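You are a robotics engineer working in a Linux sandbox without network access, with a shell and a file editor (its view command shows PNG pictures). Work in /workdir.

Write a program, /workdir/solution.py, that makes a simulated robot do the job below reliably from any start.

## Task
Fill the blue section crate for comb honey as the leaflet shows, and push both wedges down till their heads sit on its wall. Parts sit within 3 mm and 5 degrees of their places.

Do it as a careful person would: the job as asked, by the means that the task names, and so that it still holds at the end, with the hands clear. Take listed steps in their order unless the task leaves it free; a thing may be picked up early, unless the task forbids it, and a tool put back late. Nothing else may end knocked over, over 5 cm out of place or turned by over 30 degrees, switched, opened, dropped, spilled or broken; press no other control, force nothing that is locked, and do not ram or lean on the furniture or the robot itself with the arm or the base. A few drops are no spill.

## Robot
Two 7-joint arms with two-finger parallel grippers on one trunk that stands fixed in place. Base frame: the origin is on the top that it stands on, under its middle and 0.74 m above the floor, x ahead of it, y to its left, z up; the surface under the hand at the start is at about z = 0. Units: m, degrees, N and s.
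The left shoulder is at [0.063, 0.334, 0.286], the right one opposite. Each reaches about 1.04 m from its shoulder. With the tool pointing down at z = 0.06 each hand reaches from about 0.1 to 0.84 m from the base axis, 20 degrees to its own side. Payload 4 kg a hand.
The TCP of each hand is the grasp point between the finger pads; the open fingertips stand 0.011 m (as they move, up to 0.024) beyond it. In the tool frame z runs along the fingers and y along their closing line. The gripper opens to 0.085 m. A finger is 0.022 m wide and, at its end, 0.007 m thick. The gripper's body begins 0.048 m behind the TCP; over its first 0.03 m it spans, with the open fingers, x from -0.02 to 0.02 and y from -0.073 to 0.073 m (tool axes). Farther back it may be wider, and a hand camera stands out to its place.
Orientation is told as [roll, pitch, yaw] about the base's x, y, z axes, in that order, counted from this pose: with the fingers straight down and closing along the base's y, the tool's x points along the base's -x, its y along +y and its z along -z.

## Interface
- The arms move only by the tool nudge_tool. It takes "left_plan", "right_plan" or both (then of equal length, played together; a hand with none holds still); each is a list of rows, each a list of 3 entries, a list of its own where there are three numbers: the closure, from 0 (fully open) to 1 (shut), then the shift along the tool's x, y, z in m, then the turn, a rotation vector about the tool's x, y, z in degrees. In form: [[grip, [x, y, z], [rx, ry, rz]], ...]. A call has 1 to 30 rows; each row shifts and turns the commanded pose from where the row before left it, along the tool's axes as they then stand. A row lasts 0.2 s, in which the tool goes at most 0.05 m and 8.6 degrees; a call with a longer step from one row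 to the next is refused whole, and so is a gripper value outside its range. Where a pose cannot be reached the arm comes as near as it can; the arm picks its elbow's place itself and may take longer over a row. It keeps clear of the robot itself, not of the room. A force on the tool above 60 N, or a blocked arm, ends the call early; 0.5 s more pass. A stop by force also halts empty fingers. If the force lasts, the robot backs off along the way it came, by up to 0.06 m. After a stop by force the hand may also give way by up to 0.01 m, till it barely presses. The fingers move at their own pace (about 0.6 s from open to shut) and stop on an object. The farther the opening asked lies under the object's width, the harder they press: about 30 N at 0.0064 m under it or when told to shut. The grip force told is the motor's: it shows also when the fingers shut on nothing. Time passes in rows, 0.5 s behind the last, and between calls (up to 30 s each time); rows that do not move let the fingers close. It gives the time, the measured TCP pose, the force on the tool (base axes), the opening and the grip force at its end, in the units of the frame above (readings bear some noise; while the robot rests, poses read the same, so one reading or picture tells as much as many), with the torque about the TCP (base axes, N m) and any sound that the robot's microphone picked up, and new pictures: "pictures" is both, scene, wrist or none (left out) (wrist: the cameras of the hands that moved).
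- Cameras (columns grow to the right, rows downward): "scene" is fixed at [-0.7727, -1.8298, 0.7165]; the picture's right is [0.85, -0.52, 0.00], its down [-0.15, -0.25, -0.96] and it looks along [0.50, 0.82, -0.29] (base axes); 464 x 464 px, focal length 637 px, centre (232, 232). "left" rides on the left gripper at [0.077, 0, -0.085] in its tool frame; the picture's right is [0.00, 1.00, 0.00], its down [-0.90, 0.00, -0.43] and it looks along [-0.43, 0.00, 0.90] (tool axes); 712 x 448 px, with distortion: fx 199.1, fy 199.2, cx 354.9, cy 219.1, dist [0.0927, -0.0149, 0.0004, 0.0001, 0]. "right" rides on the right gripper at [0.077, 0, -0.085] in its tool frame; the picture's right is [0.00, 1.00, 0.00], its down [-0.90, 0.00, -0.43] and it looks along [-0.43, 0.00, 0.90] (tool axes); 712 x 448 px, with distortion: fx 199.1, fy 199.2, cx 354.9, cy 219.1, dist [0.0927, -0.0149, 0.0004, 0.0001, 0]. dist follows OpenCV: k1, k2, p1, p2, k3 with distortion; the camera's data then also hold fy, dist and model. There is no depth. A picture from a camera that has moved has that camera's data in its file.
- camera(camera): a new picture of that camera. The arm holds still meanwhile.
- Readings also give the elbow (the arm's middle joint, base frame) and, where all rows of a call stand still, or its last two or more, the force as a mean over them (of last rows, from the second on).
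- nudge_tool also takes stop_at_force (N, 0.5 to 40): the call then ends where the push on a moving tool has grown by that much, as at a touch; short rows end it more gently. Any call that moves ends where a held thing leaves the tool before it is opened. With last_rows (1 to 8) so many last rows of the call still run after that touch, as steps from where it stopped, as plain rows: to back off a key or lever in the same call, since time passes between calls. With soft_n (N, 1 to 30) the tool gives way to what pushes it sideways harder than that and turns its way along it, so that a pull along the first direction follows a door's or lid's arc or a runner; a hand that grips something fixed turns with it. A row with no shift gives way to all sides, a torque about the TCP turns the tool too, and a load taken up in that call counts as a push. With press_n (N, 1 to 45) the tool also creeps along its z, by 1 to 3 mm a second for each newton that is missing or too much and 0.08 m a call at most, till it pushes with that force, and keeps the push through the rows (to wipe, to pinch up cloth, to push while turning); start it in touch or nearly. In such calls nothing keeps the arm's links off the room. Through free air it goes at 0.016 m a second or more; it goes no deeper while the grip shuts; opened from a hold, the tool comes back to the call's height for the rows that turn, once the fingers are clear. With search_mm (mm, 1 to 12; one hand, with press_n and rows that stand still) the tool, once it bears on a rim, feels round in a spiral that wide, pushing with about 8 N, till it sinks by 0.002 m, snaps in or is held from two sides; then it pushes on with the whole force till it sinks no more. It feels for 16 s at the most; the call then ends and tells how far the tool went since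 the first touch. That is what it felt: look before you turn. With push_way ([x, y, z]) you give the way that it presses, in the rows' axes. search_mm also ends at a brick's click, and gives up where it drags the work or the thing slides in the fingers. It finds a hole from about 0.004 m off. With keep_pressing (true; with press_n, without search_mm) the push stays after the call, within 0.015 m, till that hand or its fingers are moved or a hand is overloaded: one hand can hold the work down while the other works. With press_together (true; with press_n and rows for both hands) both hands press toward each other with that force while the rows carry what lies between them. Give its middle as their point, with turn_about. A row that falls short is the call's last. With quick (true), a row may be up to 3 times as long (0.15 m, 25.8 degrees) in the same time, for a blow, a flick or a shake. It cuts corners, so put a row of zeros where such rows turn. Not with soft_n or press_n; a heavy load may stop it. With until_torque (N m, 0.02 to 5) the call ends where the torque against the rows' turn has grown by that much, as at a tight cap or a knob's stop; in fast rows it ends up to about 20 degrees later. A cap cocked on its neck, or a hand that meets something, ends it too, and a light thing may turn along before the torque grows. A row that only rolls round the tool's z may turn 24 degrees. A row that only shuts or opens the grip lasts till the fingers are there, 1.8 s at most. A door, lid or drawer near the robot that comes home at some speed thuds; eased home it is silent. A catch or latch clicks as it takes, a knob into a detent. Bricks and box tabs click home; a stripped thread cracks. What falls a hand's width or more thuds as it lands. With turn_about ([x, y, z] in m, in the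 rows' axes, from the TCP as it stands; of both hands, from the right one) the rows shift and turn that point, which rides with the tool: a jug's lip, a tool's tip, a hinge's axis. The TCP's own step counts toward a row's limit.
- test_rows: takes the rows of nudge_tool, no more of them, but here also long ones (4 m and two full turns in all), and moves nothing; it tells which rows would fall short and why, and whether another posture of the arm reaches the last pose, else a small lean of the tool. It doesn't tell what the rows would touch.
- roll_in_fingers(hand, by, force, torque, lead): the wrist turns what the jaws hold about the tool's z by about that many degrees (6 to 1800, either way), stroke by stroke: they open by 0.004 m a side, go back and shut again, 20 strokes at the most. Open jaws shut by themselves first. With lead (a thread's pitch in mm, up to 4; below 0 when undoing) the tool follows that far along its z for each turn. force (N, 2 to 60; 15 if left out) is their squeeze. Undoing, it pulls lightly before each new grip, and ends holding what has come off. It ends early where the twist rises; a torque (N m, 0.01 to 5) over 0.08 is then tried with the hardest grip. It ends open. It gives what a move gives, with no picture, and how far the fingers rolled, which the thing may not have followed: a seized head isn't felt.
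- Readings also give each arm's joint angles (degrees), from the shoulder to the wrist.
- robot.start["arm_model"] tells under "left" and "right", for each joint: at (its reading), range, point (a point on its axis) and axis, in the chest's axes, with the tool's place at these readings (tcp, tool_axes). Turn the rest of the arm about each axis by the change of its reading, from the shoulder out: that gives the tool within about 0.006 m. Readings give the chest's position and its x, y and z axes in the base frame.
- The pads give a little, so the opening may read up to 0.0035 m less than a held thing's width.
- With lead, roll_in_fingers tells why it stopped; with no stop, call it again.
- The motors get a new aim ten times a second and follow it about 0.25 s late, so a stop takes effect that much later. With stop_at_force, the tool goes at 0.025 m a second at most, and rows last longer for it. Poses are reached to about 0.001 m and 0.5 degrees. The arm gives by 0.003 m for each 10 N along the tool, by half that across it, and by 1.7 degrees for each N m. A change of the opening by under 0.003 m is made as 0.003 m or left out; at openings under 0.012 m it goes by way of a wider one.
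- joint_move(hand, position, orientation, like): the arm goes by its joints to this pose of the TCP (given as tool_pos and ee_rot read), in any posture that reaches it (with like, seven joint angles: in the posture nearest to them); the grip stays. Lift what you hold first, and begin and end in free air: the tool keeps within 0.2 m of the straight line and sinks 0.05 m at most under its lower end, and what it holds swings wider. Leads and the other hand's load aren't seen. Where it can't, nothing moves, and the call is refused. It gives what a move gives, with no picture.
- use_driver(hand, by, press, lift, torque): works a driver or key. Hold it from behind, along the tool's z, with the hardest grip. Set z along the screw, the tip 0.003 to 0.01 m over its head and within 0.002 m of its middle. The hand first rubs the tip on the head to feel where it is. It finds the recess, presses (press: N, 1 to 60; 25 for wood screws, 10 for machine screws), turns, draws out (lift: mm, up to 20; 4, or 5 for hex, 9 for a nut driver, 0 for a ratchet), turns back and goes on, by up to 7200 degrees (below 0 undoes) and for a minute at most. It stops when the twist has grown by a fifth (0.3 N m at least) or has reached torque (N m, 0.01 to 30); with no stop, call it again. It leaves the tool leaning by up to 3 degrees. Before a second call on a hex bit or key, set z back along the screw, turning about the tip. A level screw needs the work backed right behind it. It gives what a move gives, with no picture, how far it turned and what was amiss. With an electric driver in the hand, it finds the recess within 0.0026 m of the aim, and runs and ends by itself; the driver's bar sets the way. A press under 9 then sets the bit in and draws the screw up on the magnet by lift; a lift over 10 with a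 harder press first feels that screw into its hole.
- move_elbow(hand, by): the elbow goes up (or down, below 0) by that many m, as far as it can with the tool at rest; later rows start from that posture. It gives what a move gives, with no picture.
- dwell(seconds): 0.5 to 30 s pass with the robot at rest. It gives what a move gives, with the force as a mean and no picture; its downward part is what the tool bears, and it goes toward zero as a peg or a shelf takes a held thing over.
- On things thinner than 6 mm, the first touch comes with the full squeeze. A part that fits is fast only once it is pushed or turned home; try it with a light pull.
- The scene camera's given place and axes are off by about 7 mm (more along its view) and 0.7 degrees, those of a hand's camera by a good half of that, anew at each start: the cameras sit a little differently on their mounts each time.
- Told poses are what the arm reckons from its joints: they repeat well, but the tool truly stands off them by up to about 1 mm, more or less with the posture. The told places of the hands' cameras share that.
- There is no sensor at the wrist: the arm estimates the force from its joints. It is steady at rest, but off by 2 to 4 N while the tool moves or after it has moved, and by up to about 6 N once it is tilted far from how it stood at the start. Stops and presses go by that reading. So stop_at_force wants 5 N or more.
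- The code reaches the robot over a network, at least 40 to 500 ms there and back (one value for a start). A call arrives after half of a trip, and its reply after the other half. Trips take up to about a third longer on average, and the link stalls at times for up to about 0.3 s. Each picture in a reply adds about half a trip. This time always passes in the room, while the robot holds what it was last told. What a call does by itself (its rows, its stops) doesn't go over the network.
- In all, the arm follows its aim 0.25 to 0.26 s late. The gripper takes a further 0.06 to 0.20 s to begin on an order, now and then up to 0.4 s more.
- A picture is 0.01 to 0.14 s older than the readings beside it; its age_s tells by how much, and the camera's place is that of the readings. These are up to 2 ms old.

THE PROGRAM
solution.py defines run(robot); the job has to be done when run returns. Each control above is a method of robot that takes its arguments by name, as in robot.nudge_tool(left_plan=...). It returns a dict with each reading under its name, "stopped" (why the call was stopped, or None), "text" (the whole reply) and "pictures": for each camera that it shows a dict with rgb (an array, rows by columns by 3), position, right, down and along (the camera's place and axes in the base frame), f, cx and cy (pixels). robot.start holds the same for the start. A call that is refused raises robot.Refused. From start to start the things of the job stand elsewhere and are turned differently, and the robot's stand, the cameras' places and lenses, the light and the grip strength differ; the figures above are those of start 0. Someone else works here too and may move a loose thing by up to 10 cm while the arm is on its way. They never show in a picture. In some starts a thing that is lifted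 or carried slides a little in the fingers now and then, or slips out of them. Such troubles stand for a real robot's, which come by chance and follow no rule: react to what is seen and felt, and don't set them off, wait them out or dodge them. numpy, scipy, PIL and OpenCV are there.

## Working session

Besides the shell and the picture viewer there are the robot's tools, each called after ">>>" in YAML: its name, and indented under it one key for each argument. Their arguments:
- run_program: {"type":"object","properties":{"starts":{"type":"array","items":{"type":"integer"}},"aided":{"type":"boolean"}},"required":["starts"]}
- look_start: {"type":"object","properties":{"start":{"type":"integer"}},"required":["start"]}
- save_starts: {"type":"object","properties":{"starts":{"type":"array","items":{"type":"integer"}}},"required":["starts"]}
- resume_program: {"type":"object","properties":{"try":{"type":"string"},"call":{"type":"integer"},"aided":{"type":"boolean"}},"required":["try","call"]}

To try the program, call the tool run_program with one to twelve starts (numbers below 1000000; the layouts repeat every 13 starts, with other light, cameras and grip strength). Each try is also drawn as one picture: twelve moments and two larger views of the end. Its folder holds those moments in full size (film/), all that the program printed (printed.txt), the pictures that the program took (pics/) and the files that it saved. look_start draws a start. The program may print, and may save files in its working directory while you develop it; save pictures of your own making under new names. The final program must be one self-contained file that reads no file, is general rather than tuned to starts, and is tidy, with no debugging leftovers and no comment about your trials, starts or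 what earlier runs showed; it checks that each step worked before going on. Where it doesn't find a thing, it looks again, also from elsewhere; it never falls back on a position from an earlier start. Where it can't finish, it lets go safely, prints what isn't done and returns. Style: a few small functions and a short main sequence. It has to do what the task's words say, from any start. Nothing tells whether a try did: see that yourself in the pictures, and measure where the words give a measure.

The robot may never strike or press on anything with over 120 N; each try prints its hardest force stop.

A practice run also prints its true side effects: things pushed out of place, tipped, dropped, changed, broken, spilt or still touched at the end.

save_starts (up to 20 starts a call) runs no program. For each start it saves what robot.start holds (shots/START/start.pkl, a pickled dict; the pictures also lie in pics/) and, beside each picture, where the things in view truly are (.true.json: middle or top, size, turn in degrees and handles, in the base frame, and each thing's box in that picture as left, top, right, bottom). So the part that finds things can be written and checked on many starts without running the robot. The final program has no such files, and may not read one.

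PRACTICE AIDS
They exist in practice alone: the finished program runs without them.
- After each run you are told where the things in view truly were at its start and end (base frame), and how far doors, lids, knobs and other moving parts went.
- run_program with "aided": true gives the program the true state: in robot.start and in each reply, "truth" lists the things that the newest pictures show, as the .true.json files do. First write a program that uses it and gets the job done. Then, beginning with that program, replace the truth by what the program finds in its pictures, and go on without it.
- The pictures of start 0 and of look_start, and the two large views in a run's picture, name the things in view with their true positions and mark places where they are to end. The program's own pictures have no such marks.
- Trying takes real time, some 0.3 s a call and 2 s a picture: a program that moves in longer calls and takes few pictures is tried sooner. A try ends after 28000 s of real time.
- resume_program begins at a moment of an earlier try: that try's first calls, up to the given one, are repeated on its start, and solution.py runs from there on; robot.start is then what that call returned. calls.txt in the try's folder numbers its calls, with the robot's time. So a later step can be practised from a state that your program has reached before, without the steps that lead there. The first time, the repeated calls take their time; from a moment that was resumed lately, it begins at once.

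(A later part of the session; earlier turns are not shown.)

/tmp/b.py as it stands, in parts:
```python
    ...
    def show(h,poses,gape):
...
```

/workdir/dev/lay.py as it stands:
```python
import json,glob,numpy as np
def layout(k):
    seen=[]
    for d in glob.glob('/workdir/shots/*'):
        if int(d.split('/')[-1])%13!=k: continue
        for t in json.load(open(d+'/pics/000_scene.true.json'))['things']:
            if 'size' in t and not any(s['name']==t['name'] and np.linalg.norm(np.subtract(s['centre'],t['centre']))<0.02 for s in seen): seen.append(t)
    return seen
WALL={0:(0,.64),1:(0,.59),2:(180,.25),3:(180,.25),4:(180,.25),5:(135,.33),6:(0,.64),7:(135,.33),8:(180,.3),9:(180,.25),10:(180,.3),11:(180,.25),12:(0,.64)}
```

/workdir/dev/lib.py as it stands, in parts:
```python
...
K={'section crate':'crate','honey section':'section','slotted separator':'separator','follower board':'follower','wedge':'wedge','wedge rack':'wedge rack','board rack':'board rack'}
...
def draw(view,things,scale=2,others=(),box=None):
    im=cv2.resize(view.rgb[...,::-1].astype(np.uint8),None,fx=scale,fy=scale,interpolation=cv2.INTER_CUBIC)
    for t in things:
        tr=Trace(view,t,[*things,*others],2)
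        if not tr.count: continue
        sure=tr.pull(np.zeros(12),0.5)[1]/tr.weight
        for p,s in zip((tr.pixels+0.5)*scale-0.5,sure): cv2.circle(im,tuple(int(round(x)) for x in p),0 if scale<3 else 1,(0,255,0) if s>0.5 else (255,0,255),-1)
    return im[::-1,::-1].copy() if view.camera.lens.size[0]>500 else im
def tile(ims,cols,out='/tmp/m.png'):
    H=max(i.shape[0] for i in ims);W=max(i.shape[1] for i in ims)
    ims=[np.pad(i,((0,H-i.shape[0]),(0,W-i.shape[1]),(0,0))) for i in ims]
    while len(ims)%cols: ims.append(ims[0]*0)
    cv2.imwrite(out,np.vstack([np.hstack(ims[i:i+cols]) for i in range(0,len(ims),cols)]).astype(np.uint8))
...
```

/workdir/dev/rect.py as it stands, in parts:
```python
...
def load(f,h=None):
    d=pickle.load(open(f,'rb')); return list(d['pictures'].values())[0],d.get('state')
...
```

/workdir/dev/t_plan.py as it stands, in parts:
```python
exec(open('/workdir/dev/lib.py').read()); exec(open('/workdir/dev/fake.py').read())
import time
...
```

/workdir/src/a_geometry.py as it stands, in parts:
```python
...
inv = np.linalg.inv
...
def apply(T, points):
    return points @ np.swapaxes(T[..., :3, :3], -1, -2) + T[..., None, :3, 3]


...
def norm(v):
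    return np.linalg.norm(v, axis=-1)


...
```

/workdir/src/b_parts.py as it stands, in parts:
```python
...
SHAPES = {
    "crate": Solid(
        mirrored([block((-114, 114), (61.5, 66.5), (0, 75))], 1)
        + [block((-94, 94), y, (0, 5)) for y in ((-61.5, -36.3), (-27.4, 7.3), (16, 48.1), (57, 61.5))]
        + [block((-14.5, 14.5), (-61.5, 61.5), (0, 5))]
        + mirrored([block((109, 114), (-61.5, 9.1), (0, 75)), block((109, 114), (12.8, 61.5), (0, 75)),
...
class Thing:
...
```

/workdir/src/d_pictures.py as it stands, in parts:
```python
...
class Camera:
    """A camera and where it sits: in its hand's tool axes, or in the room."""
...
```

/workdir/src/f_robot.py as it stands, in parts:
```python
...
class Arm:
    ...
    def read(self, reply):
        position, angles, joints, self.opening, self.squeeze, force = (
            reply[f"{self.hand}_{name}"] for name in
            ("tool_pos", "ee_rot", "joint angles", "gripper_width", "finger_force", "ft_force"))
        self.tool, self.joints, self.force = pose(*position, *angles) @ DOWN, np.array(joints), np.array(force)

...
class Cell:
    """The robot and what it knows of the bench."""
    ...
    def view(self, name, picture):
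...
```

```bash
cd /workdir; sed -n '/PLAN/,$p' runs/011_start9/log.txt | cut -c1-230; for s in 5 2; do tail -12 runs/011_start$s/log.txt | cut -c1-230; done
```

```text
[56] PLAN the separator [0.    0.011] left effort 3.4 part [ 0.168 -0.041  0.01 ] grasp [0.06 0.   0.08] z [ 0.  0. -1.] x [-1.  0.  0.] real 56
[67]   grip 14.0 -> 14.1 0.0N
[73]   travel left [ 70.  11.   0. 116.   0.  53.  23.] off [-28.   3. -33.  -1.   9.   1. -10.]
[74]   v12 sep 0.83 moved 0.4 -0.3 0.0 0.0 0.0 -0.0
[79]   feel True off 0.7 0.1 -0.2 0.1 -0.2 0.2 F [0.8 0.4 1.9]
[80]   v13 sep 0.83 moved -0.5 -0.0 0.0 0.0 0.0 0.0
[82]   feel True off 0.3 -0.1 -0.3 0.1 -0.1 0.2 F [0.9 1.1 2.7]
[84]   v14 sep 0.82 moved 0.4 -0.1 -0.0 -0.0 0.0 0.0
[88]   settle off -0.4 -0.2 -0.1 0.1 -0.1 0.2 bias -0.9 0.2 0.5 -0.0 0.1 0.2 4.0s
[89]   grip -5.0 -> 3.0 20.1N
[92]   feel True off 0.1 -0.2 0.2 0.1 -0.2 0.0 F [2.6 1.6 1.4]
[97]   travel left [ 68.  56.   0.  37.   0.  86. 105.] off [-10.   4. -38.  -1.  32.   3. -12.]
[98]   v15 cra 0.82 moved 1.0 0.0 0.6 -0.0 -0.0 -0.1 | sep 0.78 at 0.0 10.7 107.5 -0.1 -1.4 0.2 moved -0.0 -0.1 -1.8 0.1 1.1 0.1
[99]   feel True off -0.9 -0.2 -0.2 -0.1 0.2 -0.3 F [ 3.4  0.4 -0.3]
[101]   v16 cra 0.83 moved -0.3 0.0 0.1 0.0 0.0 -0.0 | sep 0.73 at -0.3 11.3 109.4 -0.2 -0.5 0.2 moved 0.0 -0.1 -0.7 0.0 0.3 0.1
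[103]   feel True off 0.1 -0.6 1.0 -0.2 -0.3 -0.2 F [0.8 1.8 1. ]
[104]   v17 cra 0.82 moved 0.3 0.0 -0.2 -0.0 -0.0 0.0 | sep 0.73 at -0.4 11.6 74.0 -0.0 0.5 0.3 moved 0.0 -0.1 -4.7 0.0 -0.4 0.1
[108]   settle off 0.1 0.3 0.7 0.1 -0.6 -0.3 bias 0.8 0.5 0.1 0.1 -0.3 -0.0 4.1s
[110]   v18 cra 0.82 moved -0.1 0.0 -0.1 0.0 -0.0 0.1 | sep 0.73 at -0.2 11.2 77.6 0.2 0.5 0.3 moved 0.0 -0.1 -0.8 0.0 0.1 0.1
[113]   feel True off -0.2 0.1 0.2 0.0 -0.4 -0.1 F [2.2 2.7 1.3]
[114]   v19 cra 0.83 moved -0.2 -0.2 -0.1 -0.0 0.0 -0.0 | sep 0.79 at -0.2 10.8 60.1 -0.0 0.0 0.1 moved 0.0 -0.1 0.0 0.0 -0.1 0.1
[116]   feel True off 0.0 -0.2 0.5 -0.0 -0.0 -0.1 F [1.4 2.6 0.6]
[118]   v20 cra 0.84 moved 0.1 0.3 0.3 -0.0 0.0 -0.0 | sep 0.78 at -0.1 11.0 30.3 -0.0 -0.2 0.1 moved 0.0 -0.1 0.2 0.0 0.2 0.1
[120]   feel True off 0.3 0.1 -0.0 -0.0 0.6 -0.1 F [2.7 1.8 5.1]
[121]   v21 cra 0.83 moved 0.1 -0.0 -0.3 -0.0 -0.0 -0.0 | sep 0.78 at 1.2 10.9 17.0 -0.0 -1.2 0.1 moved -0.0 -0.1 2.1 0.0 0.8 0.1
[123]   grip 8.0 -> 8.1 0.0N
[125]   feel True off 0.4 -0.8 -0.7 -0.2 0.1 -0.1 F [2.8 1.  0.2]
[127]   v22 cra 0.83 moved -0.0 0.3 0.3 0.1 -0.0 -0.0 | sep 0.81 at 0.0 10.6 13.4 -0.2 -0.0 -0.1 moved 0.0 0.1 0.3 0.1 0.0 -0.1
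[127] PLAN a section of the back row [0.054 0.037] right effort 7.8 part [ 0.069 -0.461 -0.   ] grasp [-0.036  0.     0.114] z [ 0.5    0.    -0.866] x [-0.866  0.    -0.5  ] real 141
[142]   travel left [-90.  -1.  -0. 102.  -0.  80.   0.] off [28. -1. 28.  1.  1.  0. -1.]
[144]   grip 59.0 -> 59.2 0.0N
[146]   travel right [-115.    8.   -0.  124.  -10.   77.  -16.] off [34.  1. 39.  1. -3.  1.  7.]
[147]   v23 sec 0.82 moved 0.4 -0.9 -0.5 0.0 -0.1 0.1
[152]   feel True off 0.1 0.9 0.1 0.0 0.2 0.0 F [-0.6  0.3  0.9]
[153]   v24 sec 0.82 moved 0.9 0.3 0.5 -0.0 0.2 -0.1
[155]   feel True off -0.0 0.8 0.5 -0.1 -0.2 -0.0 F [ 0.6 -0.7  1.1]
[156]   v25 sec 0.82 moved -0.1 -0.0 -0.4 0.0 -0.2 0.0
[161]   settle off -0.2 0.0 -0.4 -0.0 0.3 -0.0 bias 0.2 -1.6 -0.5 0.1 -0.1 0.2 4.1s
[162]   grip 40.0 -> 48.1 24.2N
[165]   feel True off 0.2 1.3 0.0 -0.0 -0.2 -0.3 F [-1.3  1.5 -0.2]
[172]   travel right [  4.  11.   0. 116.   1.  83.   2.] off [-19.   1. -23.  -0.   3.   0.  -5.]
[173]   v26 cra 0.83 moved -1.5 -0.3 0.2 -0.0 0.1 -0.1 | sec 0.77 at 52.7 39.8 123.5 0.1 1.3 -0.1 moved 0.0 0.4 -0.2 -0.0 0.9 -0.1
[175]   feel True off -0.6 -1.0 1.0 -0.1 0.1 0.1 F [-1.3  0.3 -2. ]
[176]   v27 cra 0.83 moved 0.0 0.0 0.3 -0.0 0.0 0.1 | sec 0.78 at 51.6 39.4 123.9 0.2 0.3 -0.2 moved -0.1 0.5 -0.0 0.0 0.1 -0.2
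[179]   feel True off -0.8 -1.1 1.0 -0.3 0.2 -0.2 F [-1.5  2.  -1.7]
[180]   v28 cra 0.84 moved -0.1 -0.2 -0.2 -0.0 0.0 -0.0 | sec 0.78 at 51.6 39.6 82.2 0.3 0.0 0.2 moved -0.2 0.5 0.4 0.1 -0.2 -0.2
[184]   settle off 0.2 -0.3 -0.8 0.0 -0.1 -0.4 bias 0.5 0.5 -0.8 0.1 -0.1 -0.1 4.1s
[185]   v29 cra 0.84 moved 0.1 0.2 -0.2 -0.0 0.1 0.1 | sec 0.78 at 49.6 39.3 83.0 -0.3 1.2 0.2 moved -0.9 0.5 0.2 -0.0 1.3 -0.3
[187]   feel True off -0.2 -0.5 0.6 0.0 -0.1 -0.1 F [-0.9  2.  -1.9]
[188]   v30 cra 0.84 moved 0.1 -0.0 0.0 -0.0 -0.0 -0.1 | sec 0.76 at 51.4 35.5 79.7 -0.0 0.5 0.2 moved -0.4 0.4 0.0 0.0 0.5 -0.2
[192]   feel True off -1.0 -1.0 0.8 -0.1 0.2 -0.1 F [-0.2  2.8  1.2]
[194]   v31 cra 0.82 moved -0.1 -0.2 -0.2 0.0 -0.0 0.1 | sec 0.69 at 49.4 35.1 15.3 0.1 -1.9 0.5 moved -2.8 -0.4 6.2 0.1 -2.0 0.3
[196]   STOP right stopped in row 3 (right hand): the force on the tool changed by as much as was asked; the commanded pose now lies on the row's line, as far along as the tool got tool [ 0.233 -0.319  0.118] F [-0.8  1.7  2.1] w 
[196]   feel False off -0.2 -2.2 -6.1 -0.3 -0.7 -0.4 F [-0.8  1.7  2.1]
[196] TROUBLE the section met something
[103]   v16 cra 0.82 moved -0.1 -0.4 0.0 0.1 -0.0 0.1 | sep 0.66 at 1.0 10.7 121.7 0.3 0.5 0.3 moved 0.1 -0.4 10.1 0.3 0.6 -0.0
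[106]   feel True off -0.9 -0.7 -1.5 -0.1 0.1 -0.2 F [-1.6  2.3 -1.5]
[107]   v17 cra 0.80 moved -0.2 0.2 -0.3 0.0 -0.0 -0.0 | sep 0.70 at 0.9 9.9 79.9 0.1 0.2 0.2 moved 0.0 -0.4 -1.4 0.3 0.1 -0.0
[110]   settle off -0.4 0.5 0.5 0.1 -0.1 -0.0 bias 0.6 1.2 2.6 0.1 -0.1 0.0 3.4s
[111]   v18 cra 0.81 moved 0.2 -0.2 -0.3 0.0 -0.1 -0.1 | sep 0.68 at 0.2 11.1 82.7 -0.2 -0.1 0.1 moved -0.0 -0.5 4.2 0.4 0.1 0.1
[114]   feel True off -0.5 -0.2 -1.7 0.1 -0.1 -0.1 F [-0.1  1.5 -0.8]
[115]   v19 cra 0.81 moved -0.2 0.3 0.1 0.0 -0.0 -0.1 | sep 0.68 at 0.8 10.2 60.0 -0.2 0.5 -0.0 moved 0.0 -0.4 -1.7 0.3 0.6 -0.0
[117]   feel True off -0.9 -0.6 -2.3 0.3 0.5 -0.1 F [0.1 1.5 3.1]
[118]   v20 cra 0.82 moved 0.0 -0.3 0.0 0.1 -0.1 0.1 | sep 0.69 at 0.2 10.4 40.9 -0.3 1.5 0.0 moved 0.0 -0.5 7.9 0.3 0.9 0.0
[120]   STOP left stopped in row 4 (left hand): the force on the tool changed by as much as was asked; the commanded pose now lies on the row's line, as far along as the tool got tool [0.62  0.227 0.092] F [-2.1  0.6  2.7] w 0.002
[120]   feel False off -2.9 0.2 -21.1 0.3 0.4 -0.1 F [-2.1  0.6  2.7]
[120] TROUBLE the separator met something
[131]   v16 cra 0.80 moved 0.0 0.6 0.0 0.1 -0.0 -0.0 | sep 0.70 at 5.2 9.6 130.0 -0.1 2.5 -0.2 moved 5.0 -0.8 20.4 -0.2 2.6 -0.0
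[135]   feel True off -0.2 1.0 -0.1 0.1 0.0 -0.1 F [2.3 0.1 0.9]
[136]   v17 cra 0.80 moved -0.3 -0.7 -0.1 0.0 0.0 0.1 | sep 0.78 at -3.5 12.0 64.1 0.6 -1.7 -0.0 moved -3.6 0.4 -15.3 0.3 -1.7 -0.0
[142]   settle off 0.2 -0.4 -0.0 0.3 0.0 0.0 bias 0.4 -0.9 -0.1 0.1 -0.2 -0.2 5.8s
[144]   v18 cra 0.79 moved 0.0 0.1 0.1 -0.0 -0.0 -0.1 | sep 0.73 at -5.3 11.4 78.5 0.2 2.2 0.2 moved -5.5 0.3 -0.4 0.3 2.2 0.0
[148]   feel True off 0.2 0.8 -0.4 -0.0 0.1 0.0 F [ 1.3 -1.2 -0.3]
[149]   v19 cra 0.80 moved 0.5 -0.0 -0.2 0.0 -0.0 -0.2 | sep 0.63 at -3.2 10.0 74.7 -0.4 4.6 -0.2 moved -3.5 0.0 14.5 -0.2 4.8 -0.3
[153]   feel True off 0.6 0.5 -0.1 0.2 -0.3 0.1 F [ 0.6 -0.1  2.1]
[154]   v20 cra 0.79 moved -0.1 -0.3 -0.0 -0.1 0.0 0.2 | sep 0.79 at 3.0 11.5 24.1 0.8 -1.2 0.0 moved 2.5 0.5 -6.6 0.3 -1.5 0.0
[157]   STOP left stopped in row 3 (left hand): the force on the tool changed by as much as was asked; the commanded pose now lies on the row's line, as far along as the tool got tool [0.204 0.527 0.103] F [ 0.9 -0.1  2.5] w 0.002
[157]   feel False off 0.9 0.9 -6.1 -0.1 0.4 0.2 F [ 0.9 -0.1  2.5]
[157] TROUBLE the separator met something
```

```bash
cd /workdir; cat >> dev/lib.py <<'E'
def load_view(run,n):
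    """one view with the state it was taken in -> view, things, held"""
    import os
    run=glob.glob(f'/workdir/runs/{run}*')[0] if '/' not in run and not os.path.isdir(f'/workdir/runs/{run}') else f'/workdir/runs/{run}'
    d=pickle.load(open(f'{run}/v{n:03d}.pkl','rb')); name=d['name']; a=d['arms'][name]
    cam=Camera(d['picture'],a['tool']); cam.mount=a['mount']
    c=NS(arms={h:NS(camera=cam,**x) for h,x in d['arms'].items()})
    v=Cell.view(c,name,d['picture']); v.d=d; v.n=n; v.name=name
    things=[Thing(k,p) for k,p in d['things']]
    return v,things,a['load'] and Thing(a['load'][0],a['tool']@a['load'][1])
E
cat > dev/show.py <<'E'
# show.py scale cols run:n ...   (state as before the look)
exec(open('/workdir/dev/lib.py').read())
ims=[]
for a in sys.argv[3:]:
    run,ns=a.split(':')
    for n in ns.split(','):
        v,th,held=load_view(run,int(n)); k=float(sys.argv[1])
        im=draw(v,th+([held] if held else []),k); im=im[:,int(130*k):-int(130*k)].copy(); cv2.putText(im,f'{run}:{n}',(3,14),0,0.5,(255,255,255),1); ims.append(im)
tile(ims,int(sys.argv[2]))
E
python dev/show.py 2 2 011_start2:15,17 011_start9:18,29
```

```text
(no output)
```

View /tmp/m.png

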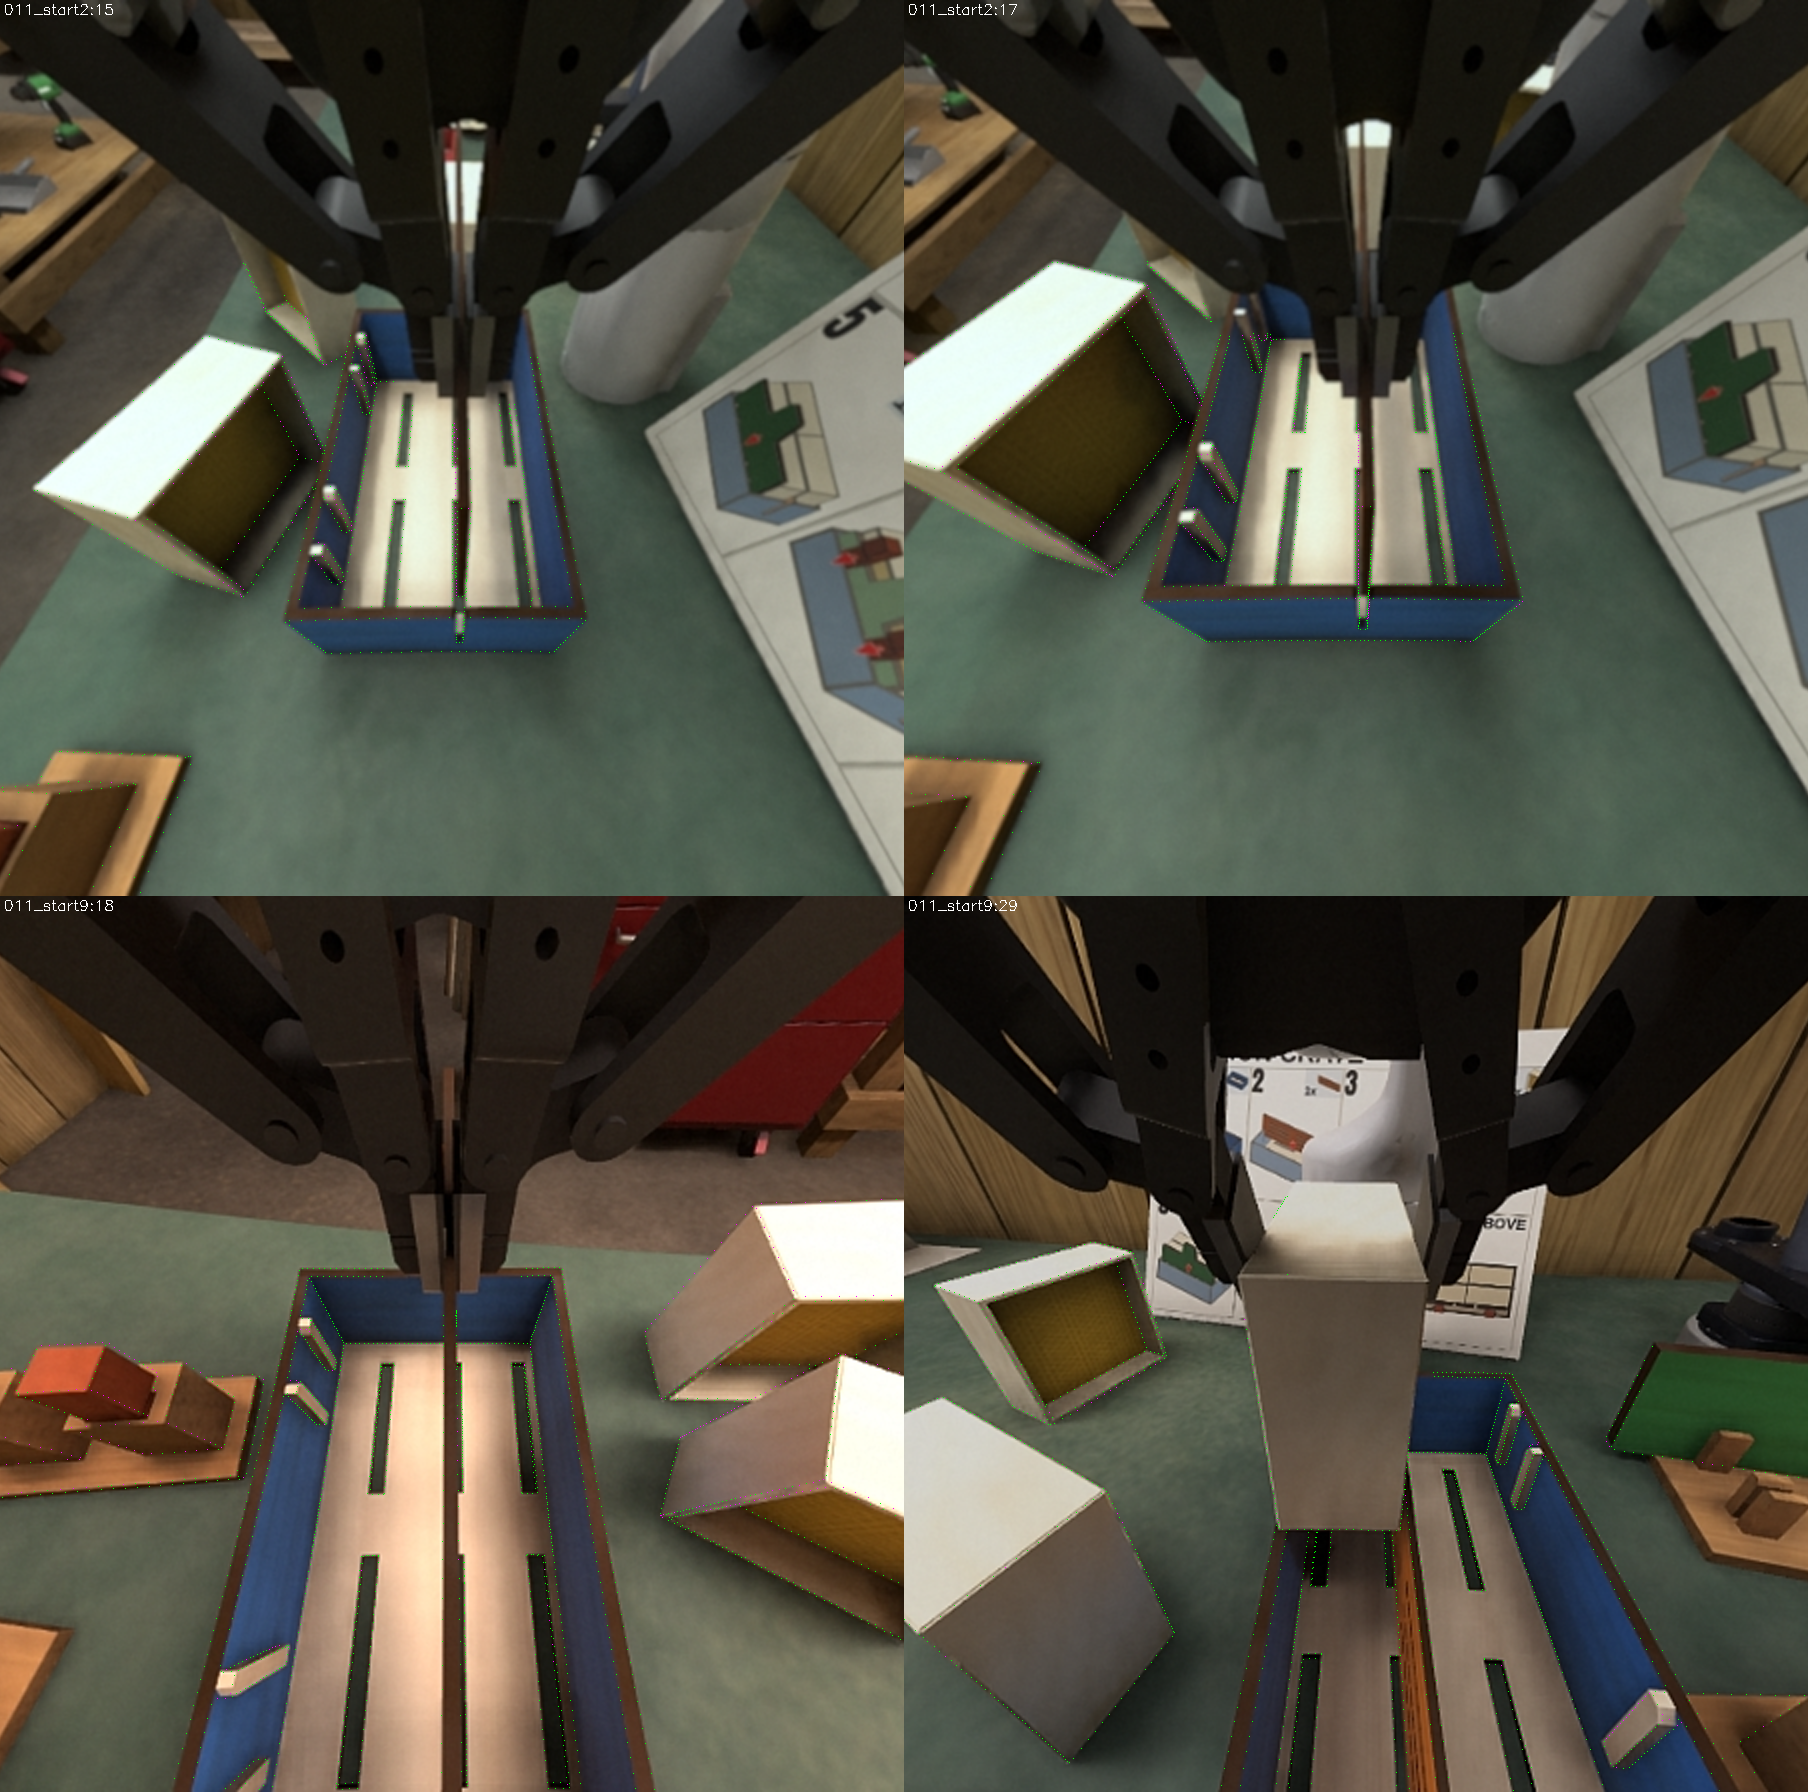

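```bash
cd /workdir; cat > dev/held.py <<'E'
# held.py run : true pose of the held part in the tool's axes against what the program believed (before each look)
exec(open('/workdir/dev/lib.py').read())
for run in sys.argv[1:]:
  for f in sorted(glob.glob(f'/workdir/runs/{run}/v*.pkl')):
    d=pickle.load(open(f,'rb'))
    for h,a in d['arms'].items():
        if not a['load'] or not d['truth']: continue
        kind,L=a['load']; W=a['tool']@L; mid=apply(W,SHAPES[kind].middle[None])[0]
        tr=d['truth']; tr=tr['things'] if isinstance(tr,dict) else tr
        ts=[t for t in tr if K.get(t['name'])==kind]
        if not ts: continue
        t=min(ts,key=lambda t:norm(t['centre']-mid))
        print(f[-8:-4],kind[:3],'true-believed (part axes)',((t['centre']-mid)@W[:3,:3]*1000).round(1),'true in tool',(apply(inv(a['tool']),np.array([t['centre']]))[0]*1000).round(1),'tilt',t.get('tilt'),'believed',np.degrees(np.arccos(W[2,2])).round(1),{k:v for k,v in t.items() if k not in('name','centre','size','yaw','tilt','box')})
E
python dev/held.py 011_start9 011_start2
```

```text
v015 sep true-believed (part axes) [ 1.   0.1 -0.1] true in tool [59.5  0.2 43. ] tilt 0 believed 0.4 {'foot_top_z': [0.11, 0.184]}
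v016 sep true-believed (part axes) [ 0.4 -0.1  2.1] true in tool [59.3 -0.2 42.7] tilt 1 believed 0.3 {'foot_top_z': [0.111, 0.189]}
v017 sep true-believed (part axes) [ 1.9  0.1 -1.3] true in tool [57.7 -0.  46.8] tilt 5 believed 0.2 {'foot_top_z': [0.067, 0.162]}
v018 sep true-believed (part axes) [ 1.2 -0.4  3. ] true in tool [58.6 -0.5 47.2] tilt 5 believed 0.6 {'foot_top_z': [0.072, 0.166]}
v019 sep true-believed (part axes) [1.8 0.  3.5] true in tool [58.  -0.1 47.5] tilt 5 believed 0.1 {'foot_top_z': [0.055, 0.148]}
v020 sep true-believed (part axes) [ 1.9 -0.5  3.2] true in tool [58.  -0.6 47.8] tilt 5 believed 0.1 {'foot_top_z': [0.025, 0.118]}
v021 sep true-believed (part axes) [ 0.8 -0.3  4.7] true in tool [58.8 -0.4 46.1] tilt 3 believed 0.5 {'foot_top_z': [0.014, 0.101]}
v026 sec true-believed (part axes) [-1.1 -0.6  0.4] true in tool [ 0.   0.3 69. ] tilt 1 believed 0.5 {'foot_top_z': [0.125, 0.234]}
v027 sec true-believed (part axes) [-1.8  0.6  0.8] true in tool [-0.3  1.  68.9] tilt 1 believed 0.3 {'foot_top_z': [0.125, 0.235]}
v028 sec true-believed (part axes) [-1.8  0.5  1.1] true in tool [-0.4  1.  68.7] tilt 1 believed 0.3 {'foot_top_z': [0.083, 0.193]}
v029 sec true-believed (part axes) [-1.3  0.3  0.4] true in tool [-0.4  0.7 69. ] tilt 1 believed 0.2 {'foot_top_z': [0.083, 0.193]}
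v030 sec true-believed (part axes) [-1.2  0.1  0.5] true in tool [-0.9  0.6 69. ] tilt 2 believed 0.1 {'foot_top_z': [0.079, 0.191]}
v031 sec true-believed (part axes) [-1.5 -0.1  0.2] true in tool [-0.6  0.3 69.1] tilt 2 believed 0.1 {'foot_top_z': [0.007, 0.12]}
v015 sep true-believed (part axes) [-0.1  0.7 -0.1] true in tool [-55.   -0.3  55.5] tilt 0 believed 0.4 {'foot_top_z': [0.11, 0.185]}
v016 sep true-believed (part axes) [ 2.  -0.3  6.2] true in tool [-55.    0.   55.5] tilt 1 believed 0.3 {'foot_top_z': [0.116, 0.193]}
v017 sep true-believed (part axes) [ -3.7   1.3 -13.4] true in tool [-54.8  -0.6  54.5] tilt 2 believed 0.1 {'foot_top_z': [0.063, 0.144]}
v018 sep true-believed (part axes) [1.2 0.3 1. ] true in tool [-54.4  -0.6  55.3] tilt 0 believed 0.2 {'foot_top_z': [0.081, 0.155]}
v019 sep true-believed (part axes) [ 4.7 -0.4  1.8] true in tool [-55.    0.3  55.2] tilt 2 believed 0.2 {'foot_top_z': [0.059, 0.142]}
v020 sep true-believed (part axes) [  6.3   0.1 -11.6] true in tool [-54.9  -0.2  54.7] tilt 7 believed 0.4 {'foot_top_z': [0.006, 0.107]}
```

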